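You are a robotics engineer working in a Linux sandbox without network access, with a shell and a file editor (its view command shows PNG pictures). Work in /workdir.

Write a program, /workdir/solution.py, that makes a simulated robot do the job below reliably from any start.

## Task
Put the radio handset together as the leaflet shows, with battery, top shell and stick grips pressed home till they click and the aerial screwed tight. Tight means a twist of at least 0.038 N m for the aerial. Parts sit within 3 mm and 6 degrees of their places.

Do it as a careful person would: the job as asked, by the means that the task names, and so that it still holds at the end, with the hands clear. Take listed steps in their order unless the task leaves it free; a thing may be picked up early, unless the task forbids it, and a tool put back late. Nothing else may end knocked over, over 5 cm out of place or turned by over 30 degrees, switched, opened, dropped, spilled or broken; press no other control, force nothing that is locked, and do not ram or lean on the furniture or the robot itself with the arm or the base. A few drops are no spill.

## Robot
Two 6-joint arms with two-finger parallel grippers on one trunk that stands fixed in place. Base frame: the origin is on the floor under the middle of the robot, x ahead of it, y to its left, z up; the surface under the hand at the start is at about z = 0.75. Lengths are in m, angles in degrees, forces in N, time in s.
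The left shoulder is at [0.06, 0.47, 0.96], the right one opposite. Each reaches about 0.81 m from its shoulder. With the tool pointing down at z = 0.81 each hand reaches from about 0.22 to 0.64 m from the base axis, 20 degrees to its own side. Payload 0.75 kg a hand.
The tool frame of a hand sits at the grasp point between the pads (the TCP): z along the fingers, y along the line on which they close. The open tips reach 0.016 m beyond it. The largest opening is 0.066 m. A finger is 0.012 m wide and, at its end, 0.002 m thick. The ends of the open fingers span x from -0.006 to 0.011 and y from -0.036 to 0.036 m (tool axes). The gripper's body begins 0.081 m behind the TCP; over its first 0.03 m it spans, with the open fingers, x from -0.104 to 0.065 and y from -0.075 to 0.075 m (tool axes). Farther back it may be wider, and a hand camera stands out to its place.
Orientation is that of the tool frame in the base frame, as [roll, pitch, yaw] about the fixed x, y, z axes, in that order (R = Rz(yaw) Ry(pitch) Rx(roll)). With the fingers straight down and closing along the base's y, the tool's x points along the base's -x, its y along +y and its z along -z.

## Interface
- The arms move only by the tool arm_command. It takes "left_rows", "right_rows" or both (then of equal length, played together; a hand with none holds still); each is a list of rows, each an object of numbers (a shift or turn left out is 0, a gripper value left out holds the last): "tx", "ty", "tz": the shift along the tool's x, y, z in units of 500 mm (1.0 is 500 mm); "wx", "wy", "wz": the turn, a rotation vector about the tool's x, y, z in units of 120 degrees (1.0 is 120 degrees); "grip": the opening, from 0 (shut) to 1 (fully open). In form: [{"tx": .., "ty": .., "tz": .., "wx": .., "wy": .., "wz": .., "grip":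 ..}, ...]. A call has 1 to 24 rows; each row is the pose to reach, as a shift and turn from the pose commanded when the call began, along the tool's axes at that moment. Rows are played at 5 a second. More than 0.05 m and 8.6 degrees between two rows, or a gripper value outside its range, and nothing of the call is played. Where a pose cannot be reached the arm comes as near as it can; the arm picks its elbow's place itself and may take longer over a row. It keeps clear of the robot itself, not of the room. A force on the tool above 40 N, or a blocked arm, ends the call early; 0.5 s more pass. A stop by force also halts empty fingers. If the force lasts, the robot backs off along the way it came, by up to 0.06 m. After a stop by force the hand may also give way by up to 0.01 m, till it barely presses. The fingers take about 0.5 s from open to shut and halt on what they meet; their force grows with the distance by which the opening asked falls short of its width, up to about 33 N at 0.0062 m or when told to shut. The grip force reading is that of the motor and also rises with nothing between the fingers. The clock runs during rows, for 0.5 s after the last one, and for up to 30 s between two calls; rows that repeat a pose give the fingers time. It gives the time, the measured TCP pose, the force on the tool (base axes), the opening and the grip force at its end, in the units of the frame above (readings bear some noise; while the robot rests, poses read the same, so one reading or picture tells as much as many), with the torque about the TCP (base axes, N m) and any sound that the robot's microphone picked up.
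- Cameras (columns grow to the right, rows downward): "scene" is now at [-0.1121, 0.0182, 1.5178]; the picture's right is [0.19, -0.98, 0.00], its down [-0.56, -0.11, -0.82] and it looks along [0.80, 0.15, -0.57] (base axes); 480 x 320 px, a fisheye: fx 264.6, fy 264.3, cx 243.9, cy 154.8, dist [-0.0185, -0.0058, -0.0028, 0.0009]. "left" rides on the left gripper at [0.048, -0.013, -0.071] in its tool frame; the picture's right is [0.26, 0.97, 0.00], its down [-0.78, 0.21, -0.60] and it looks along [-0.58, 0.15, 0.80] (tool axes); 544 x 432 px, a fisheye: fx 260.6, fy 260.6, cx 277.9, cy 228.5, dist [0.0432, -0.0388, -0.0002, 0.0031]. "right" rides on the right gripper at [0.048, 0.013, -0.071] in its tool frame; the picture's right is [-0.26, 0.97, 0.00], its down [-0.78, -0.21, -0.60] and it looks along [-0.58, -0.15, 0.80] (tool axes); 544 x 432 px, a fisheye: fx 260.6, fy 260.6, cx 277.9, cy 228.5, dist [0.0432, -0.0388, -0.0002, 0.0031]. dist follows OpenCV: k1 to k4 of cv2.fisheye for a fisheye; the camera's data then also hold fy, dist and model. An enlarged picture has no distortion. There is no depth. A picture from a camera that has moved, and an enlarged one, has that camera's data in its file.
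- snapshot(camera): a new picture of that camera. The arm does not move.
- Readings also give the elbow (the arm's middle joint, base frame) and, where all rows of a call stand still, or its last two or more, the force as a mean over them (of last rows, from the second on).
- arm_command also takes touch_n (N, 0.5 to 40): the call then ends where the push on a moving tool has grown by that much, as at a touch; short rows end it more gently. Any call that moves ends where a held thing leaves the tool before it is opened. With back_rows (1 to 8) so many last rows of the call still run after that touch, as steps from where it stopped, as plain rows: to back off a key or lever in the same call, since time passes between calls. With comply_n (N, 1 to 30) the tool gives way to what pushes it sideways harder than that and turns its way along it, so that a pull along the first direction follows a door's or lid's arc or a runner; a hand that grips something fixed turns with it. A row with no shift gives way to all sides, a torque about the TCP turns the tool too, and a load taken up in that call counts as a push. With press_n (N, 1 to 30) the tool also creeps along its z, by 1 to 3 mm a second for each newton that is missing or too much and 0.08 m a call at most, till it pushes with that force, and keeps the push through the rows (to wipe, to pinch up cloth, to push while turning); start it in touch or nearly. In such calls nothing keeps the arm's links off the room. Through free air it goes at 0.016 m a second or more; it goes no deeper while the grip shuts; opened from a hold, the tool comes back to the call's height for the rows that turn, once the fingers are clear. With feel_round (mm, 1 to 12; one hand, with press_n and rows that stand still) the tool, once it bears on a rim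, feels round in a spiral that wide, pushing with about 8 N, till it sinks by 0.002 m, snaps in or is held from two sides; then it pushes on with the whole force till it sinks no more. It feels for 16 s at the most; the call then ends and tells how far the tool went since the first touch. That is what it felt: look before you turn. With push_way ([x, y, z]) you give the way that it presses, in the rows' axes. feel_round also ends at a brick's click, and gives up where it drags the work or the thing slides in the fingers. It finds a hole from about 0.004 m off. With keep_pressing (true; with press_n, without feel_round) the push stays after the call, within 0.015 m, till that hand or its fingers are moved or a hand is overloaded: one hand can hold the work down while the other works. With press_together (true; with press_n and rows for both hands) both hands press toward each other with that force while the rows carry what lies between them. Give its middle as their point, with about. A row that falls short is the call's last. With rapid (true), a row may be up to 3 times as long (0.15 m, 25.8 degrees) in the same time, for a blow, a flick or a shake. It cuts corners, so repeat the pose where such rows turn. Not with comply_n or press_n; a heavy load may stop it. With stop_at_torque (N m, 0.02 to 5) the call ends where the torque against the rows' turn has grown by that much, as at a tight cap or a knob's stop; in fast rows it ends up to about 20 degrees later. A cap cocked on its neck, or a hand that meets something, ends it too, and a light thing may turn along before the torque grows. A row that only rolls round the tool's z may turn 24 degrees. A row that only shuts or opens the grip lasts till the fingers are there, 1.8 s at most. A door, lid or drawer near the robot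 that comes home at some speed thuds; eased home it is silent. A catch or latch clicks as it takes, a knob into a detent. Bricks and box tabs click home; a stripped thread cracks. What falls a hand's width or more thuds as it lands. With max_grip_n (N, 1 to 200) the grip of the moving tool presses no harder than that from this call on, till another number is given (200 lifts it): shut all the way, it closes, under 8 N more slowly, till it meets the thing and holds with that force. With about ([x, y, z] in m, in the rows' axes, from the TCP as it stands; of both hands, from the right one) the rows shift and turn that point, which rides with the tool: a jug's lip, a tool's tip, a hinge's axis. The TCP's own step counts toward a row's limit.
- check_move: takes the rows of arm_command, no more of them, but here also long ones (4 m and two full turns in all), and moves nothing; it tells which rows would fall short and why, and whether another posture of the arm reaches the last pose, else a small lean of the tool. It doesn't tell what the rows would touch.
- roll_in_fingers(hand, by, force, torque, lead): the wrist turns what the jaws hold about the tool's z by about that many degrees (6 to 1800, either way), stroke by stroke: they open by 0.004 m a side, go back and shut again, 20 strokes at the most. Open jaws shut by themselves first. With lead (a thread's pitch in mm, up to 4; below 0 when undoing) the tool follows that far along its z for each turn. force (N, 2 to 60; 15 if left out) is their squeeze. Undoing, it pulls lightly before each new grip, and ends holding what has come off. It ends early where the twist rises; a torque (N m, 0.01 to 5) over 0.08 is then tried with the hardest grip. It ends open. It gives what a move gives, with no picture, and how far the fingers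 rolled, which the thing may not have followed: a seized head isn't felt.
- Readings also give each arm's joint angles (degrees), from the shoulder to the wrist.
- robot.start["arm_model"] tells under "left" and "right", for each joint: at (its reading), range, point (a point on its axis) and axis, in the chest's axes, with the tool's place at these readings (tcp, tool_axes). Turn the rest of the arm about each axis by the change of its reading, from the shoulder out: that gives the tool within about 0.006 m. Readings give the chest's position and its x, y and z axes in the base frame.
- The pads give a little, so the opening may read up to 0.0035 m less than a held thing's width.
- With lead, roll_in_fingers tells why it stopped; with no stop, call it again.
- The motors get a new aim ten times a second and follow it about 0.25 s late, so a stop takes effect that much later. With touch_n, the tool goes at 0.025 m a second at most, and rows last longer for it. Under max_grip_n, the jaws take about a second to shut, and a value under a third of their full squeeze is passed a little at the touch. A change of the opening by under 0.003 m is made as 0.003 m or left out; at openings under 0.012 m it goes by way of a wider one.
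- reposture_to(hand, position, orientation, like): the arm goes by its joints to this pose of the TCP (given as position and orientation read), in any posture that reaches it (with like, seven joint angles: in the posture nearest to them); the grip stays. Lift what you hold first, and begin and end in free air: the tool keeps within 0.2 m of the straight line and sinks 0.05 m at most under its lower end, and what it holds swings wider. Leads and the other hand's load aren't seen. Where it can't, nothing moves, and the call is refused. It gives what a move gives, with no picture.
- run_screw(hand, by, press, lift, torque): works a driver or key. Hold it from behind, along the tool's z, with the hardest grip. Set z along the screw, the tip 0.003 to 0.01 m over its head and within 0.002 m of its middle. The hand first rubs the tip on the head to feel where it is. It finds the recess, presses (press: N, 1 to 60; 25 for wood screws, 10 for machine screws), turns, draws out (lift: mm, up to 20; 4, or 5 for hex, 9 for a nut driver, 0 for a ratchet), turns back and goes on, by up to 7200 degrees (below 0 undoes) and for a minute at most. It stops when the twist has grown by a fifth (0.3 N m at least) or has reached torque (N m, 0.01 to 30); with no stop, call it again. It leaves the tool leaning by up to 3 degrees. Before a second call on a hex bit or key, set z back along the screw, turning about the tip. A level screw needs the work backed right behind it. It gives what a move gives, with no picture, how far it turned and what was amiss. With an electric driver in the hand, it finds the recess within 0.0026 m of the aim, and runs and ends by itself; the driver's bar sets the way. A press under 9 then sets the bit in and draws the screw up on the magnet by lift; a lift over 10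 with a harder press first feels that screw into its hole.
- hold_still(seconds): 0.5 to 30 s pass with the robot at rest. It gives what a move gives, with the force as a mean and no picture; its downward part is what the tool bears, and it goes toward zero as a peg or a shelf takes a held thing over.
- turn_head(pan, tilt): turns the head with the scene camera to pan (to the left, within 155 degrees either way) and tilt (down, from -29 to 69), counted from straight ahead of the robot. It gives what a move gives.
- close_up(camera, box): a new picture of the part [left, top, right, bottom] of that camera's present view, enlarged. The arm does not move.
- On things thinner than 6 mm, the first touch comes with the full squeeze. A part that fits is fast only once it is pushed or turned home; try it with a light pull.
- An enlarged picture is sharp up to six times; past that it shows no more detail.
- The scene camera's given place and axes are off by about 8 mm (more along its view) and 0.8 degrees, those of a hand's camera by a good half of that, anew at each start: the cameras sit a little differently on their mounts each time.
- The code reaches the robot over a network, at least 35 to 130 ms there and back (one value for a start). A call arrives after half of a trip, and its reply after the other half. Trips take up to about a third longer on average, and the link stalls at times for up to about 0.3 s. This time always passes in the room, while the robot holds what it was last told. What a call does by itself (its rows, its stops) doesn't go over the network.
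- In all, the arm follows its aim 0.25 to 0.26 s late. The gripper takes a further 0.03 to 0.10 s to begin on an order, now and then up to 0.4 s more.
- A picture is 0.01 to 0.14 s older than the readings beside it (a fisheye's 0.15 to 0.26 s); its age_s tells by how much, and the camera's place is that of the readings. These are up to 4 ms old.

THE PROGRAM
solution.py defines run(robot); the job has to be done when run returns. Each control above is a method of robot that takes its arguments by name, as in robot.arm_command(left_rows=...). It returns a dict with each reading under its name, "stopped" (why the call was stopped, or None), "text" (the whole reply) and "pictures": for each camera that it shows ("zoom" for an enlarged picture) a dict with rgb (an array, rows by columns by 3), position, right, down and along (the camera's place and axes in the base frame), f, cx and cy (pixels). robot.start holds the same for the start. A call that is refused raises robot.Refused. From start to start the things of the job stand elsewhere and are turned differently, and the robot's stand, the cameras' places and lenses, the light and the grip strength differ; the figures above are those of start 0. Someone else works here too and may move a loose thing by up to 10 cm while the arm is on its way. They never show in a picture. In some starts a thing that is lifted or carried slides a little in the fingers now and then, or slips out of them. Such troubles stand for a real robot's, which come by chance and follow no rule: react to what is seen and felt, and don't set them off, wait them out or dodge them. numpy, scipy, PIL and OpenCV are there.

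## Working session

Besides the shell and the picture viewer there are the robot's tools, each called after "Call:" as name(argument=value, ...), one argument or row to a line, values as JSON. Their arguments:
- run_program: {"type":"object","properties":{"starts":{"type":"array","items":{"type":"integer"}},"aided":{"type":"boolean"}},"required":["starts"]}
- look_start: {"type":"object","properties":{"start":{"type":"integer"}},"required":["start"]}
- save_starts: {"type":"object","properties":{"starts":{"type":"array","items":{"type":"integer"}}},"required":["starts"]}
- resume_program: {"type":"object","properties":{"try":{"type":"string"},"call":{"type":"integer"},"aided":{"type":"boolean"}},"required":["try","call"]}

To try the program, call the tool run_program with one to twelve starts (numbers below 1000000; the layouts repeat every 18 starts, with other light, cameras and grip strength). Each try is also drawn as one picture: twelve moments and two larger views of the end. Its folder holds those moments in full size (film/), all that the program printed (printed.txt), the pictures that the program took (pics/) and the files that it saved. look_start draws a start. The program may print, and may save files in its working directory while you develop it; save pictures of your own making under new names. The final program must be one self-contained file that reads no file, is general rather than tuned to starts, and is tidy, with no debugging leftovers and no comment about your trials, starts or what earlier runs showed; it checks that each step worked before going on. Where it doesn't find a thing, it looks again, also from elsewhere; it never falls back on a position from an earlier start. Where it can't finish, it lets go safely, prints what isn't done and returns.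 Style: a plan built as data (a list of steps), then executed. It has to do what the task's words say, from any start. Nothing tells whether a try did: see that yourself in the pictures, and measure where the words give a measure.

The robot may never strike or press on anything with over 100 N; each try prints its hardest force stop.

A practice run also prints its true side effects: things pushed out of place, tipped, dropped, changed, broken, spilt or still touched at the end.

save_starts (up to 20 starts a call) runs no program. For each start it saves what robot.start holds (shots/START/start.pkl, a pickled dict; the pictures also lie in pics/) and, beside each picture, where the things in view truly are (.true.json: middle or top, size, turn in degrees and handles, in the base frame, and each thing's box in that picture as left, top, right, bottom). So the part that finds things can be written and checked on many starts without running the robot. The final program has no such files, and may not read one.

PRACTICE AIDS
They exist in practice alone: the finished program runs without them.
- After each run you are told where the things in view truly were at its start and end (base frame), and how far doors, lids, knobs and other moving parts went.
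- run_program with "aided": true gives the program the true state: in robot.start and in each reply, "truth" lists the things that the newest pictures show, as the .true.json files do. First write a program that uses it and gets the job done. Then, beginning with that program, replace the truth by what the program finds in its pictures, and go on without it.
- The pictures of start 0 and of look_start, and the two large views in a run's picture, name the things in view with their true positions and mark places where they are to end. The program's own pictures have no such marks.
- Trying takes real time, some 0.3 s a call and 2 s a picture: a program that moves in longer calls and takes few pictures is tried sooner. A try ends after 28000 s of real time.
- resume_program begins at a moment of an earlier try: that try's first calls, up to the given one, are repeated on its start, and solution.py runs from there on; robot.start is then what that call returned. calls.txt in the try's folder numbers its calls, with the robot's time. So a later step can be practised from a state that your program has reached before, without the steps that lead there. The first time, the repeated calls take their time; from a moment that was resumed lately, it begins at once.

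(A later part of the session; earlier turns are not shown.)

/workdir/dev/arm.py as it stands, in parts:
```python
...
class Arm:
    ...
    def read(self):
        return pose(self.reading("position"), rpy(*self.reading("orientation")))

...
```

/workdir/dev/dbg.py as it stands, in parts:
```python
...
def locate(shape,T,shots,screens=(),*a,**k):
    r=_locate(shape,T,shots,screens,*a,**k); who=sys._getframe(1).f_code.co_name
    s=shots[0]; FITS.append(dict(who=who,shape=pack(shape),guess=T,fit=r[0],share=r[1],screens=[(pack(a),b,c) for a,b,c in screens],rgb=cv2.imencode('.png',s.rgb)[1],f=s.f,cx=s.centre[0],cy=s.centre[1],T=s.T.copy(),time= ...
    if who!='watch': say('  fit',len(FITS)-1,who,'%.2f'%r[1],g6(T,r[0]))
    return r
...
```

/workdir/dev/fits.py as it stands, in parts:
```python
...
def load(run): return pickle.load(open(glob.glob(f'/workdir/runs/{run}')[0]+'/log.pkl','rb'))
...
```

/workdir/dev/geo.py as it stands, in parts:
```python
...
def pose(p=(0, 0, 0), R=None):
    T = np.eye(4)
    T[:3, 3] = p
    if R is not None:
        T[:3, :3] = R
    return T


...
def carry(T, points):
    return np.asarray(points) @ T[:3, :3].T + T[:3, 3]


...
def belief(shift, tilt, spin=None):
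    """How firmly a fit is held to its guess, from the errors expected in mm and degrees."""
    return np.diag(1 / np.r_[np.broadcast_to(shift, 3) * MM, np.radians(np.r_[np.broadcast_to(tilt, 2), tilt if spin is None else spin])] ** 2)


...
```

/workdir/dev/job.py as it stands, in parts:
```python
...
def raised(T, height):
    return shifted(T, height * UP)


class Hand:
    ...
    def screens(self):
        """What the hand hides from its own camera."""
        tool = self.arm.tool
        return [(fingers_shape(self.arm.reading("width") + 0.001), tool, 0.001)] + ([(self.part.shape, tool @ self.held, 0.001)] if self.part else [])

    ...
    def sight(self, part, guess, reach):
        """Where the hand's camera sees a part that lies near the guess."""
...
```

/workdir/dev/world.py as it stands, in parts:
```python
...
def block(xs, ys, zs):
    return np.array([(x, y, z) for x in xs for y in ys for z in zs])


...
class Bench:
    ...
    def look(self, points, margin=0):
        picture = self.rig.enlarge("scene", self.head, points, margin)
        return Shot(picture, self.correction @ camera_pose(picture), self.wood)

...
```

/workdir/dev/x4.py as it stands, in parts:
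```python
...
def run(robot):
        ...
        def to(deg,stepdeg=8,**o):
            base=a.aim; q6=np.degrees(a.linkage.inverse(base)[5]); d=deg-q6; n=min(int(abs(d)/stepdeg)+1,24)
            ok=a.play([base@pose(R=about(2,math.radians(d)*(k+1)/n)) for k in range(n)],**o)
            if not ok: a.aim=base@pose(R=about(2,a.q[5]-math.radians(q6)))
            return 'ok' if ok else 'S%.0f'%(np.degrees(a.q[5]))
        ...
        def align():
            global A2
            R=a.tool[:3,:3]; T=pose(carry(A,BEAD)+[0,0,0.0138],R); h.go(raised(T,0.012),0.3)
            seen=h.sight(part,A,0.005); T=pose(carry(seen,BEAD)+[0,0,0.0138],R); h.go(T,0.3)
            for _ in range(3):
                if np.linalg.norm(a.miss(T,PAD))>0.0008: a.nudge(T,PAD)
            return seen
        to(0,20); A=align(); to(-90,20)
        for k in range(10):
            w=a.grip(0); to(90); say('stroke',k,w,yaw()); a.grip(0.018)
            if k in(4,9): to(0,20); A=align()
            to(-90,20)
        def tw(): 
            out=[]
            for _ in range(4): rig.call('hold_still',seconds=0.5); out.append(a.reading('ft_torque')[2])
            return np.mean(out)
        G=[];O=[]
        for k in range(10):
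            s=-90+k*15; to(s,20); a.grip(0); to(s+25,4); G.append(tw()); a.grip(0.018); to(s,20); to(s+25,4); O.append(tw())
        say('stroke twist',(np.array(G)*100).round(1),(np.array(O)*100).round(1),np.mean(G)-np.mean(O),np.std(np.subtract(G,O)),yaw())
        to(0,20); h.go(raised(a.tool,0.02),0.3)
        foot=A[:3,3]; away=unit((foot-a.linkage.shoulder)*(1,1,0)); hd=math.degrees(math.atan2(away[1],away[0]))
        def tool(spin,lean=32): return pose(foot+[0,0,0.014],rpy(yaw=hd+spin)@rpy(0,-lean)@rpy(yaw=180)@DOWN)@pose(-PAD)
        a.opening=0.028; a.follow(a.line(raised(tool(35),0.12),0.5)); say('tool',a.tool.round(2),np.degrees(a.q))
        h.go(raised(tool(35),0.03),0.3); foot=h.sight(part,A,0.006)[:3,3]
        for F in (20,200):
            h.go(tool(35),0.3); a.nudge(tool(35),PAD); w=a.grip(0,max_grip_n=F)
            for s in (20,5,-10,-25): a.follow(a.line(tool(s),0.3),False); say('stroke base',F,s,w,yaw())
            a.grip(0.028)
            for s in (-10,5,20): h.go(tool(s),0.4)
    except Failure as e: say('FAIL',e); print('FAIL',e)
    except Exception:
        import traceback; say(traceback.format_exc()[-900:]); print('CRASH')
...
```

```bash
cd /workdir; grep -v "      J" runs/026_start1/log.txt | grep -v "  grip" | tail -46 | cut -c1-260
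```

```text
   9.3 move right True 0.005797023319100699 lean 1.2074182697257333e-06 2.699869328381916e-06
  33.8   fit 2 find_fingers 0.96 [-0.3  3.4  6.1  0.1  0.  -0.4]
  33.8   fit 3 calibrate 0.67 [-0.1  3.  -1.   1.3  0.1  1.6]
  40.3   fit 4 calibrate 0.70 [ 0.7 -1.1  0.3 -0.1 -0.4  0.1]
  49.7   fit 5 calibrate 0.72 [-0.4 -0.7  0.5 -0.   0.3 -0.1]
  56.4   fit 6 calibrate 0.59 [ 0.4 -0.2  0.1 -0.3 -0.3 -0. ]
  56.4 start [([0.325, -0.222, 0.822], -90.0, 0, [0.764, 0.881]), ([0.365, 0.0, 0.781], -90.0, 0, [0.764, 0.799])]
  62.2   fit 7 sight 0.80 [-0.5  1.6 -1.   0.3  0.  -0. ]
  64.5   fit 8 sight 0.78 [ 1.1 -1.1  1.5  0.  -0.3 -1. ]
  67.6   fit 9 sight 0.82 [-0.9 -1.3  0.1  0.1 -0.1 -5.7]
  71.8     n [-0.9 -0.9  0.5]
  73.4     n [-1.3 -1.3 -3.1]
  74.9     n [ 0.6  0.3 -0.1]
  82.5   fit 10 0.71 0.75 part vs seat [ 1.9  0.7 26.6 -0.2 -0.5 14.8] in hand [ 0.  -0.3 48.1]
  85.4   fit 12 0.73 0.72 part vs seat [-0.4 -0.2 15.6 -0.4  0.7 15. ] in hand [-0.  -0.5 48.1]
  88.2   fit 14 0.70 0.70 part vs seat [-0.  -0.4 10.9 -0.5  0.3 14.9] in hand [-0.1 -0.5 48.1]
  95.7     lower 6.6 short 2.0
  95.7   fit 16 0.66 0.67 part vs seat [ 0.4 -0.2  6.3 -0.5  0.8 15. ] in hand [ 0.  -0.6 48.1]
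  95.7 lowered [([0.364, -0.069, 0.856], -69.0, 1, [0.797, 0.914]), ([0.365, 0.0, 0.782], -90.0, 0, [0.764, 0.799])]
  98.2     push 6 True [-0.  -0.4 -0.3] F [ 1.4 -0.1  3.9]
  98.2   fit 18 0.66 0.69 part vs seat [ 0.4 -0.1  6.1 -0.9  0.9 15. ] in hand [-0.1 -0.5 48.1]
  98.2 pushed [([0.364, -0.069, 0.855], -69.0, 0, [0.796, 0.914]), ([0.365, 0.0, 0.781], -90.0, 0, [0.764, 0.799])]
 105.4   fit 20 sight 0.81 [0.5 1.2 1.1 0.  0.2 2.9]
 109.0     n [-0.1  0.5 -1.1]
 110.8     n [-0.1 -0.3  1.1]
 112.6     n [-0.1 -0.2  0.8]
 120.5 stroke 0 0.0054 [(111.0, 0.795)]
 130.6 stroke 1 0.0054 [(-68.0, 0.795)]
 140.7 stroke 2 0.0051 [(113.0, 0.795)]
 150.7 stroke 3 0.0051 [(-67.0, 0.794)]
 160.6 stroke 4 0.0051 [(113.0, 0.794)]
 165.1   fit 21 sight 0.85 [-1.4 -1.1  4.1 -0.1  0.2 -6.9]
 175.1 stroke 5 0.0 [(113.0, 0.793)]
 185.3 stroke 6 0.0 [(113.0, 0.793)]
 195.4 stroke 7 0.0 [(113.0, 0.793)]
 205.6 stroke 8 0.0 [(113.0, 0.793)]
 215.8 stroke 9 0.0 [(113.0, 0.793)]
 220.3   fit 22 sight 0.82 [ 1.2  1.3 -5.3 -0.   0.   5.2]
 224.2     n [ 0.1  0.4 -0.4]
 389.6 stroke twist [ 9.8 12.2  9.  12.   9.8 13.   0.3 12.8 10.8 11. ] [ 8.2 11.   9.5  9.3 11.   9.5  8.8 11.2 10.5  9.2] 0.002250000000000002 0.032024404756372915 [(-64.0, 0.793)]
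 403.3 tool [[ 0.   1.   0.   0.4]
 [ 0.8 -0.   0.5 -0.1]
 [ 0.5  0.  -0.8  0.9]
 [ 0.   0.   0.   1. ]] [ 43.6  15.4  98.7  31.4  45.1 115.9]
 407.2   fit 23 sight 0.29 [ 1.8 -2.1  0.9 -0.   0.1  0. ]
 407.2 FAIL the aerial is not where it was
```

```bash
cd /workdir/dev; python3 - <<'E'
x=open('x4.py').read()
x=x.replace("seen=h.sight(part,A,0.005); T=pose(carry(seen,BEAD)","shot=a.look(carry(A,part.corners),20); seen=locate(part.shape,A,[shot],h.screens(),0.004,stiffness=belief((3,3,0.1),1,1))[0]; T=pose(carry(seen,BEAD)")
x=x.replace("if k in(4,9): to(0,20); A=align()","if k in(4,): to(0,20); A=raised(A,-0.003); A=align()")
x=x.replace("; foot=h.sight(part,A,0.006)[:3,3]","; foot=locate(bench.handset,h.fixture,[a.look(carry(h.fixture,block((-0.04,0.04),(-0.1,0),(0,0.04))))],h.screens(),0.006,stiffness=belief(5,1.5))[0]@[0,-0.069,0.0285,1]; foot=foot[:3]")
open('x4.py','w').write(x)
E
python3 build.py geo.py shapes.py arm.py plan.py world.py job.py dbg.py x4.py
```

```text
(no output)
```

Call:
run_program(
  starts=[1],
  aided=true,
)

```text
start 1: the program ran to its end; ended at 587 s after 317 calls; force stops 0; side effects: none; picture: runs/027_start1/film.png
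truly, at the start (base frame, m): circuit board middle [0.4, 0.17, 0.786], turned -90.0 degrees; lamp button middle [0.501, 0.084, 0.756], turned 88.0 degrees; block battery middle [0.305, 0.21, 0.773], turned 31.0 degrees; top shell middle [0.407, -0.226, 0.771], turned -75.0 degrees; stick grip middle [0.245, 0.173, 0.773], turned -68.0 degrees; stick grip middle [0.269, -0.134, 0.773], turned -164.0 degrees; aerial middle [0.325, -0.222, 0.822], turned -90.0 degrees; lower shell middle [0.365, 0.0, 0.781], turned -90.0 degrees; handset job board middle [0.355, 0.0, 0.761], turned -90.0 degrees; radio handset leaflet middle [0.612, 0.369, 0.883], turned -91.0 degrees; artificial plant middle [0.583, -0.066, 0.781], turned -129.0 degrees; plush flower middle [0.592, -0.199, 0.768]; striped plush pig middle [0.684, -0.201, 0.776]; plush puppy middle [0.74, -0.069, 0.768]
truly, at the end (base frame, m): circuit board middle [0.4, 0.17, 0.786], turned -90.0 degrees; lamp button middle [0.501, 0.084, 0.756], turned 88.0 degrees; block battery middle [0.305, 0.21, 0.773], turned 31.0 degrees; top shell middle [0.407, -0.226, 0.771], turned -75.0 degrees; stick grip middle [0.245, 0.173, 0.773], turned -68.0 degrees; aerial middle [0.412, -0.09, 0.86], turned -108.0 degrees; lower shell middle [0.364, -0.04, 0.79], turned -47.0 degrees; handset job board middle [0.355, 0.0, 0.761], turned -90.0 degrees; artificial plant middle [0.583, -0.066, 0.781], turned -129.0 degrees; plush flower middle [0.592, -0.199, 0.768]; striped plush pig middle [0.684, -0.201, 0.776]; plush puppy middle [0.74, -0.069, 0.768]; remote control middle [0.741, -0.221, 0.761], turned -136.0 degrees; radio handset leaflet middle [0.612, 0.369, 0.883], turned -91.0 degrees
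truly, parts that move: drive stick turns from 0 (shut) to 25 (open) degrees: -0 at the start, -0 to -0 on the way, -0 at the end
solution.py:1433: RuntimeWarning: invalid value encountered in arccos
  h=hands[move.arm]; a=h.arm; say('move',a.side,move.last,move.cost,'lean',np.degrees(np.arccos(-move.pick[2,2])),np.degrees(np.arccos(-move.place[2,2])))
```

```bash
cd /workdir; grep -v "      J" runs/027_start1/log.txt | grep -v "  grip" | tail -36 | cut -c1-260
```

```text
  87.6 lowered [([0.365, -0.07, 0.855], -81.0, 0, [0.796, 0.914]), ([0.365, 0.0, 0.782], -90.0, 0, [0.764, 0.799])]
  89.9     push 6 True [-0.2 -0.  -1.1] F [3.7 6.  2.1]
  89.9   fit 18 0.71 0.69 part vs seat [ 0.4  0.2  4.5 -0.6  1.  15. ] in hand [-0.2 -0.2 48.4]
  89.9 pushed [([0.364, -0.07, 0.854], -81.0, 0, [0.795, 0.912]), ([0.365, 0.0, 0.782], -90.0, 0, [0.764, 0.8])]
  97.2   fit 20 align 0.90 [ 0.2  1.2 -0.  -1.   1.  -0. ]
 100.6     n [ 0.4  0.5 -1. ]
 102.2     n [0.2 0.8 0.4]
 103.8     n [-1.  -0.2  0.2]
 111.6 stroke 0 0.0051 [(101.0, 0.795)]
 121.6 stroke 1 0.0051 [(-77.0, 0.795)]
 131.7 stroke 2 0.0054 [(104.0, 0.794)]
 141.7 stroke 3 0.0054 [(-74.0, 0.794)]
 151.9 stroke 4 0.0054 [(106.0, 0.794)]
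 156.4   fit 21 align 0.83 [ 0.4  0.3  0.  -0.1  0.1  0. ]
 166.5 stroke 5 0.0054 [(-72.0, 0.794)]
 176.6 stroke 6 0.0054 [(108.0, 0.793)]
 186.6 stroke 7 0.0054 [(-70.0, 0.792)]
 196.2   TEXT arm_command stopped in row 21 (right hand): the held thing left the tool; the commanded pose is now the measured one
 196.2 stroke 8 0.0054 [(-81.0, 0.793)]
 205.9 stroke 9 0.0051 [(-81.0, 0.792)]
 373.8 stroke twist [11.5 13.2 14.  11.  12.5 16.8 10.8 15.  14.5  7.8] [ 9.5 10.5 14.2  9.  12.5 13.8 10.2 13.5  9.3  8.8] 0.015750000000000014 0.01757306177078997 [(-81.0, 0.792)]
 387.2 tool [[ 0.   1.   0.   0.4]
 [ 0.8 -0.   0.5 -0.1]
 [ 0.5 -0.  -0.8  0.9]
 [ 0.   0.   0.   1. ]] [ 43.6  15.6  99.   32.1  44.6 115.4]
 391.2   fit 22 run 0.69 [ 1.1 -1.7 -1.6 -1.4  1.2 -0.4]
 396.1     n [ 0.1 -0.6 -1.1]
 401.5 stroke base 20 20 0.0109 [(-81.0, 0.792)]
 409.7 stroke base 20 5 0.0109 [(-81.0, 0.793)]
 443.6 stroke base 20 -10 0.0109 [(-105.0, 0.802)]
 450.2 stroke base 20 -25 0.0109 [(-121.0, 0.801)]
 494.7     n [-1.2  0.1 -0.7]
 499.6 stroke base 200 20 0.0 [(-110.0, 0.802)]
 507.9 stroke base 200 5 0.0 [(-110.0, 0.802)]
 542.1 stroke base 200 -10 0.0 [(-108.0, 0.802)]
 548.8 stroke base 200 -25 0.0 [(-108.0, 0.802)]
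```

View /workdir/runs/027_start1/film.png

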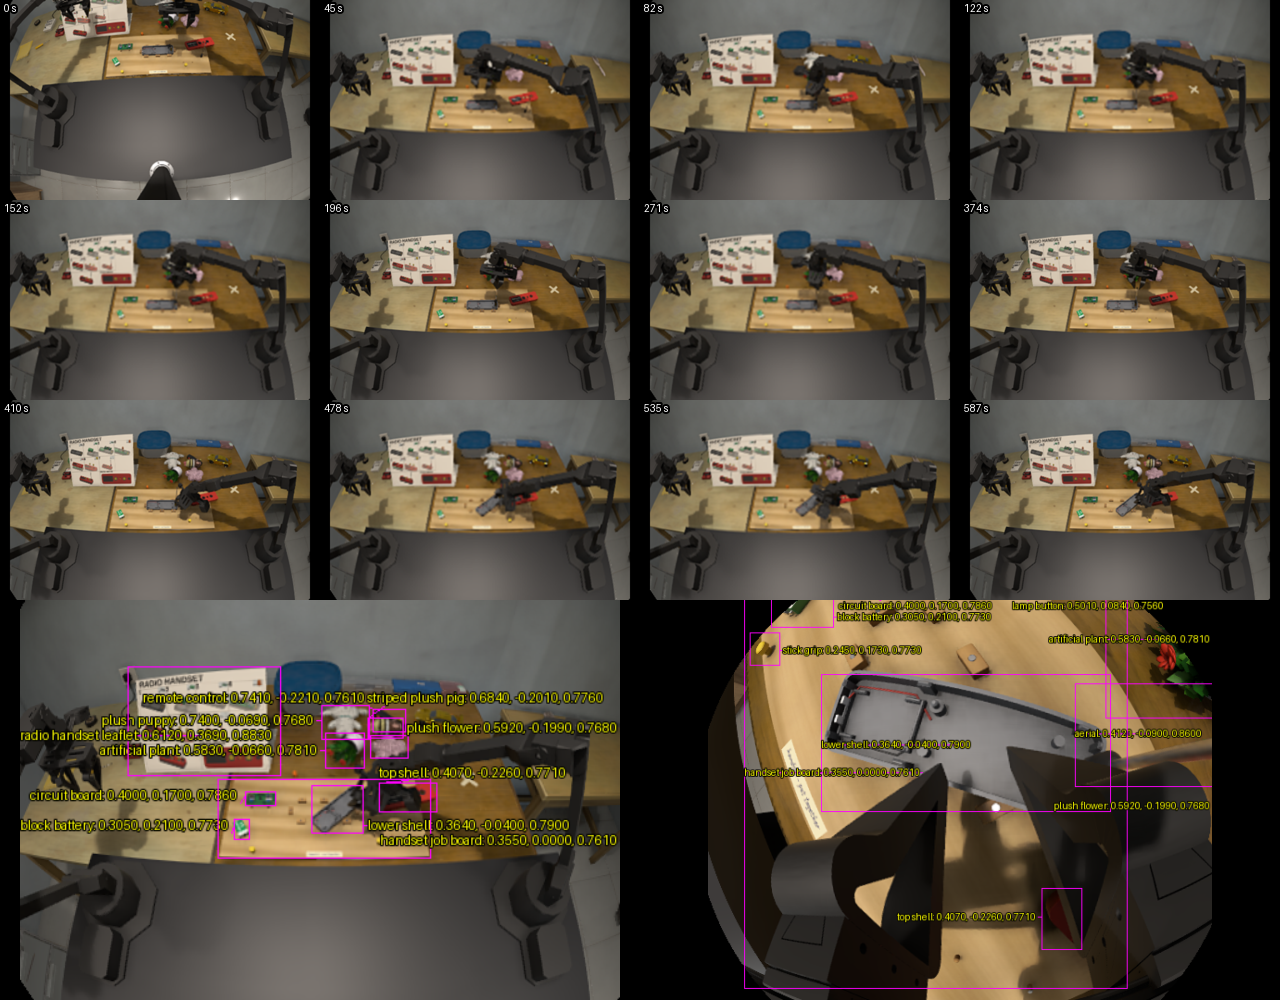

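```bash
cd /workdir; tail -32 runs/027_start1/log.txt | grep "  J" | head -8 | cut -c1-130; grep -h "grip 0.0" runs/0*/log.txt | awk '{print $(NF-1)}' | sort -n | uniq -c | tr '\n' ' '; grep -c . runs/027_start1/calls.txt; tail -28 runs/027_start1/calls.txt | cut -c1-150 | head -8
```

```text
 394.6       J r plan [  -4.5   61.3   21.4   99.8  -59.5 -115.1] err [ 2.3  0.9  0.1 -6.1 -0.7  8.6] b [-0.4 -4.4 -3.1 -1.2 -3.1 
 396.1       J r plan [ 0.  -1.9  0.  -3.2 -2.8 -0.2] err [ 1.  -2.1 -0.1  0.1 -0.3  5.3] b [-0.4 -3.7 -3.5 -1.2 -3.   0.2] f [ 4.
 401.5       J r plan [  58.   -37.8   78.7  -43.1 -189.9  304.5] err [  0.2  -1.8   1.6  11.   -3.7 -13.4] b [-0.4 -3.7 -3.5 -1.2
 409.7       J r plan [  74.   -17.7   36.  -452.9 -139.6  723.6] err [ 1.7 -3.7 -1.3 -8.4  1.9  4.9] b [-0.4 -3.7 -3.5 -1.2 -3.  
 443.6       J r plan [   76.4     7.     -4.5  -848.5    28.8 -5159.8] err [  3.3 -16.9 -10.9   3.5  -5.5  -0.2] b [-0.4 -3.7 -3.
 450.2       J r plan [  68.1   42.8  -37.8 -279.8  170.9  542.8] err [  4.1  -8.6 -20.9  -3.1   2.6  -0.7] b [-0.4 -3.7 -3.5 -1.2
 456.8       J r plan [ -73.4  -16.2   69.6  254.5 -166.3 -518.1] err [ 1.1 -4.5 -0.2  4.7  7.7 -2.2] b [-0.9  0.2 -4.6 -2.  -6.4 
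 482.4       J r plan [ -79.2    1.2    6.   852.2  -38.4 5157. ] err [  1.8  -1.1  -3.6 -22.4  -3.3  20.3] b [-2.1  0.2 -1.3  5.5
      3 10.7       1 10.8       3 10.9       1 11.0       1 11.1       1 11.2       1 15.4       1 16.0       1 16.9       1 20.4       1 22.6       1 23.4       1 25.3       1 25.5       1 25.6       1 25.7       2 26.1       2 32.3       1 32.4       2 32.5       6 32.6       7 32.7       7 32.8       5 32.9      11 33.0      10 33.1       7 33.2       6 33.3       2 33.4       5 33.5       1 33.8 317
290 493.1 s arm_command
291 494.7 s arm_command
292 495.8 s arm_command
293 499.6 s arm_command
294 499.6 s snapshot
295 505.0 s arm_command
296 507.9 s arm_command
297 508.0 s snapshot
```

```bash
cd /workdir; for f in runs/0*/log.txt; do echo -n "$f: "; grep -h "grip 0.0" $f | awk '{print $(NF-1)}' | sort -n | tail -1; done | grep -v ": runs" | tr '\n' ' '; python3 - <<'E'
import pickle,glob
for k in (0,1,2,3,4,5,119,1000):
    s=pickle.load(open(f'/workdir/shots/{k}/start.pkl','rb')); 
    if k==0: print(s.keys())
print(s['text'][:1500])
E
```

```text
runs/019_start0/log.txt: 33.5 runs/019_start2/log.txt: 33.3 runs/020_start0/log.txt: 33.3 runs/020_start2/log.txt: 33.5 runs/024_start1/log.txt: 33.4 runs/025_start1/log.txt: 33.5 runs/026_start1/log.txt: 33.5 runs/027_start1/log.txt: 33.8 dict_keys(['stopped', 'text', 'time', 'left_position', 'left_orientation', 'left_wrist_force', 'left_ft_torque', 'left_width', 'left_grip_force', 'left_joint angles', 'left_elbow', 'right_position', 'right_orientation', 'right_wrist_force', 'right_ft_torque', 'right_width', 'right_grip_force', 'right_joint angles', 'right_elbow', 'chest position', 'chest axes', 'head pan, tilt', 'pictures', 'arm_model'])
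time: 0.0
left_position: [0.3572, 0.2185, 1.0476]
left_orientation: [179.2, -0.8, 179.9]
left_wrist_force: [0.1, 0.6, -0.9]
left_ft_torque: [0.03, 0.02, 0.02]
left_width: 0.0661
left_grip_force: 0.1
left_joint angles: [40.3, 6.5, 0.0, 84.2, -0.1, 90.4, 40.1]
left_elbow: [0.1308, 0.4098, 1.251]
right_position: [0.3361, -0.1065, 1.0457]
right_orientation: [-179.1, -0.7, -179.9]
right_wrist_force: [0.1, -0.1, 0.3]
right_ft_torque: [-0.02, 0.02, 0.04]
right_width: 0.0661
right_grip_force: 0.1
right_joint angles: [52.8, 20.7, 0.0, 64.3, 0.1, 96.2, 52.6]
right_elbow: [0.1579, -0.3409, 1.2202]
chest position: [0.0, 0.0002, 0.96]
chest axes: [[1.0, -0.0002, 0.0], [0.0002, 1.0, 0.0], [0.0, 0.0, 1.0]]
head pan, tilt: [-24.2, 41.9]
```

```bash
cd /workdir; grep "grip 0.0" runs/0*/log.txt | awk '$(NF-1)>21 && $(NF-1)<30' | cut -c1-90; grep -l "grip_force\|grip" runs/01[0-5]*/printed.txt | head -3
```

```text
runs/026_start1/log.txt: 169.9   grip 0.0 -> 0.0  23.4 N
runs/026_start1/log.txt: 180.1   grip 0.0 -> 0.0  25.6 N
runs/026_start1/log.txt: 190.3   grip 0.0 -> 0.0  26.1 N
runs/026_start1/log.txt: 200.4   grip 0.0 -> 0.0  26.1 N
runs/026_start1/log.txt: 210.7   grip 0.0 -> 0.0  25.7 N
runs/026_start1/log.txt: 358.8   grip 0.0 -> 0.0  22.6 N
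runs/026_start1/log.txt: 375.2   grip 0.0 -> 0.0  25.3 N
runs/027_start1/log.txt: 495.8   grip 0.0 -> 0.0  25.5 N
runs/010_start1/printed.txt
runs/012_start1/printed.txt
```

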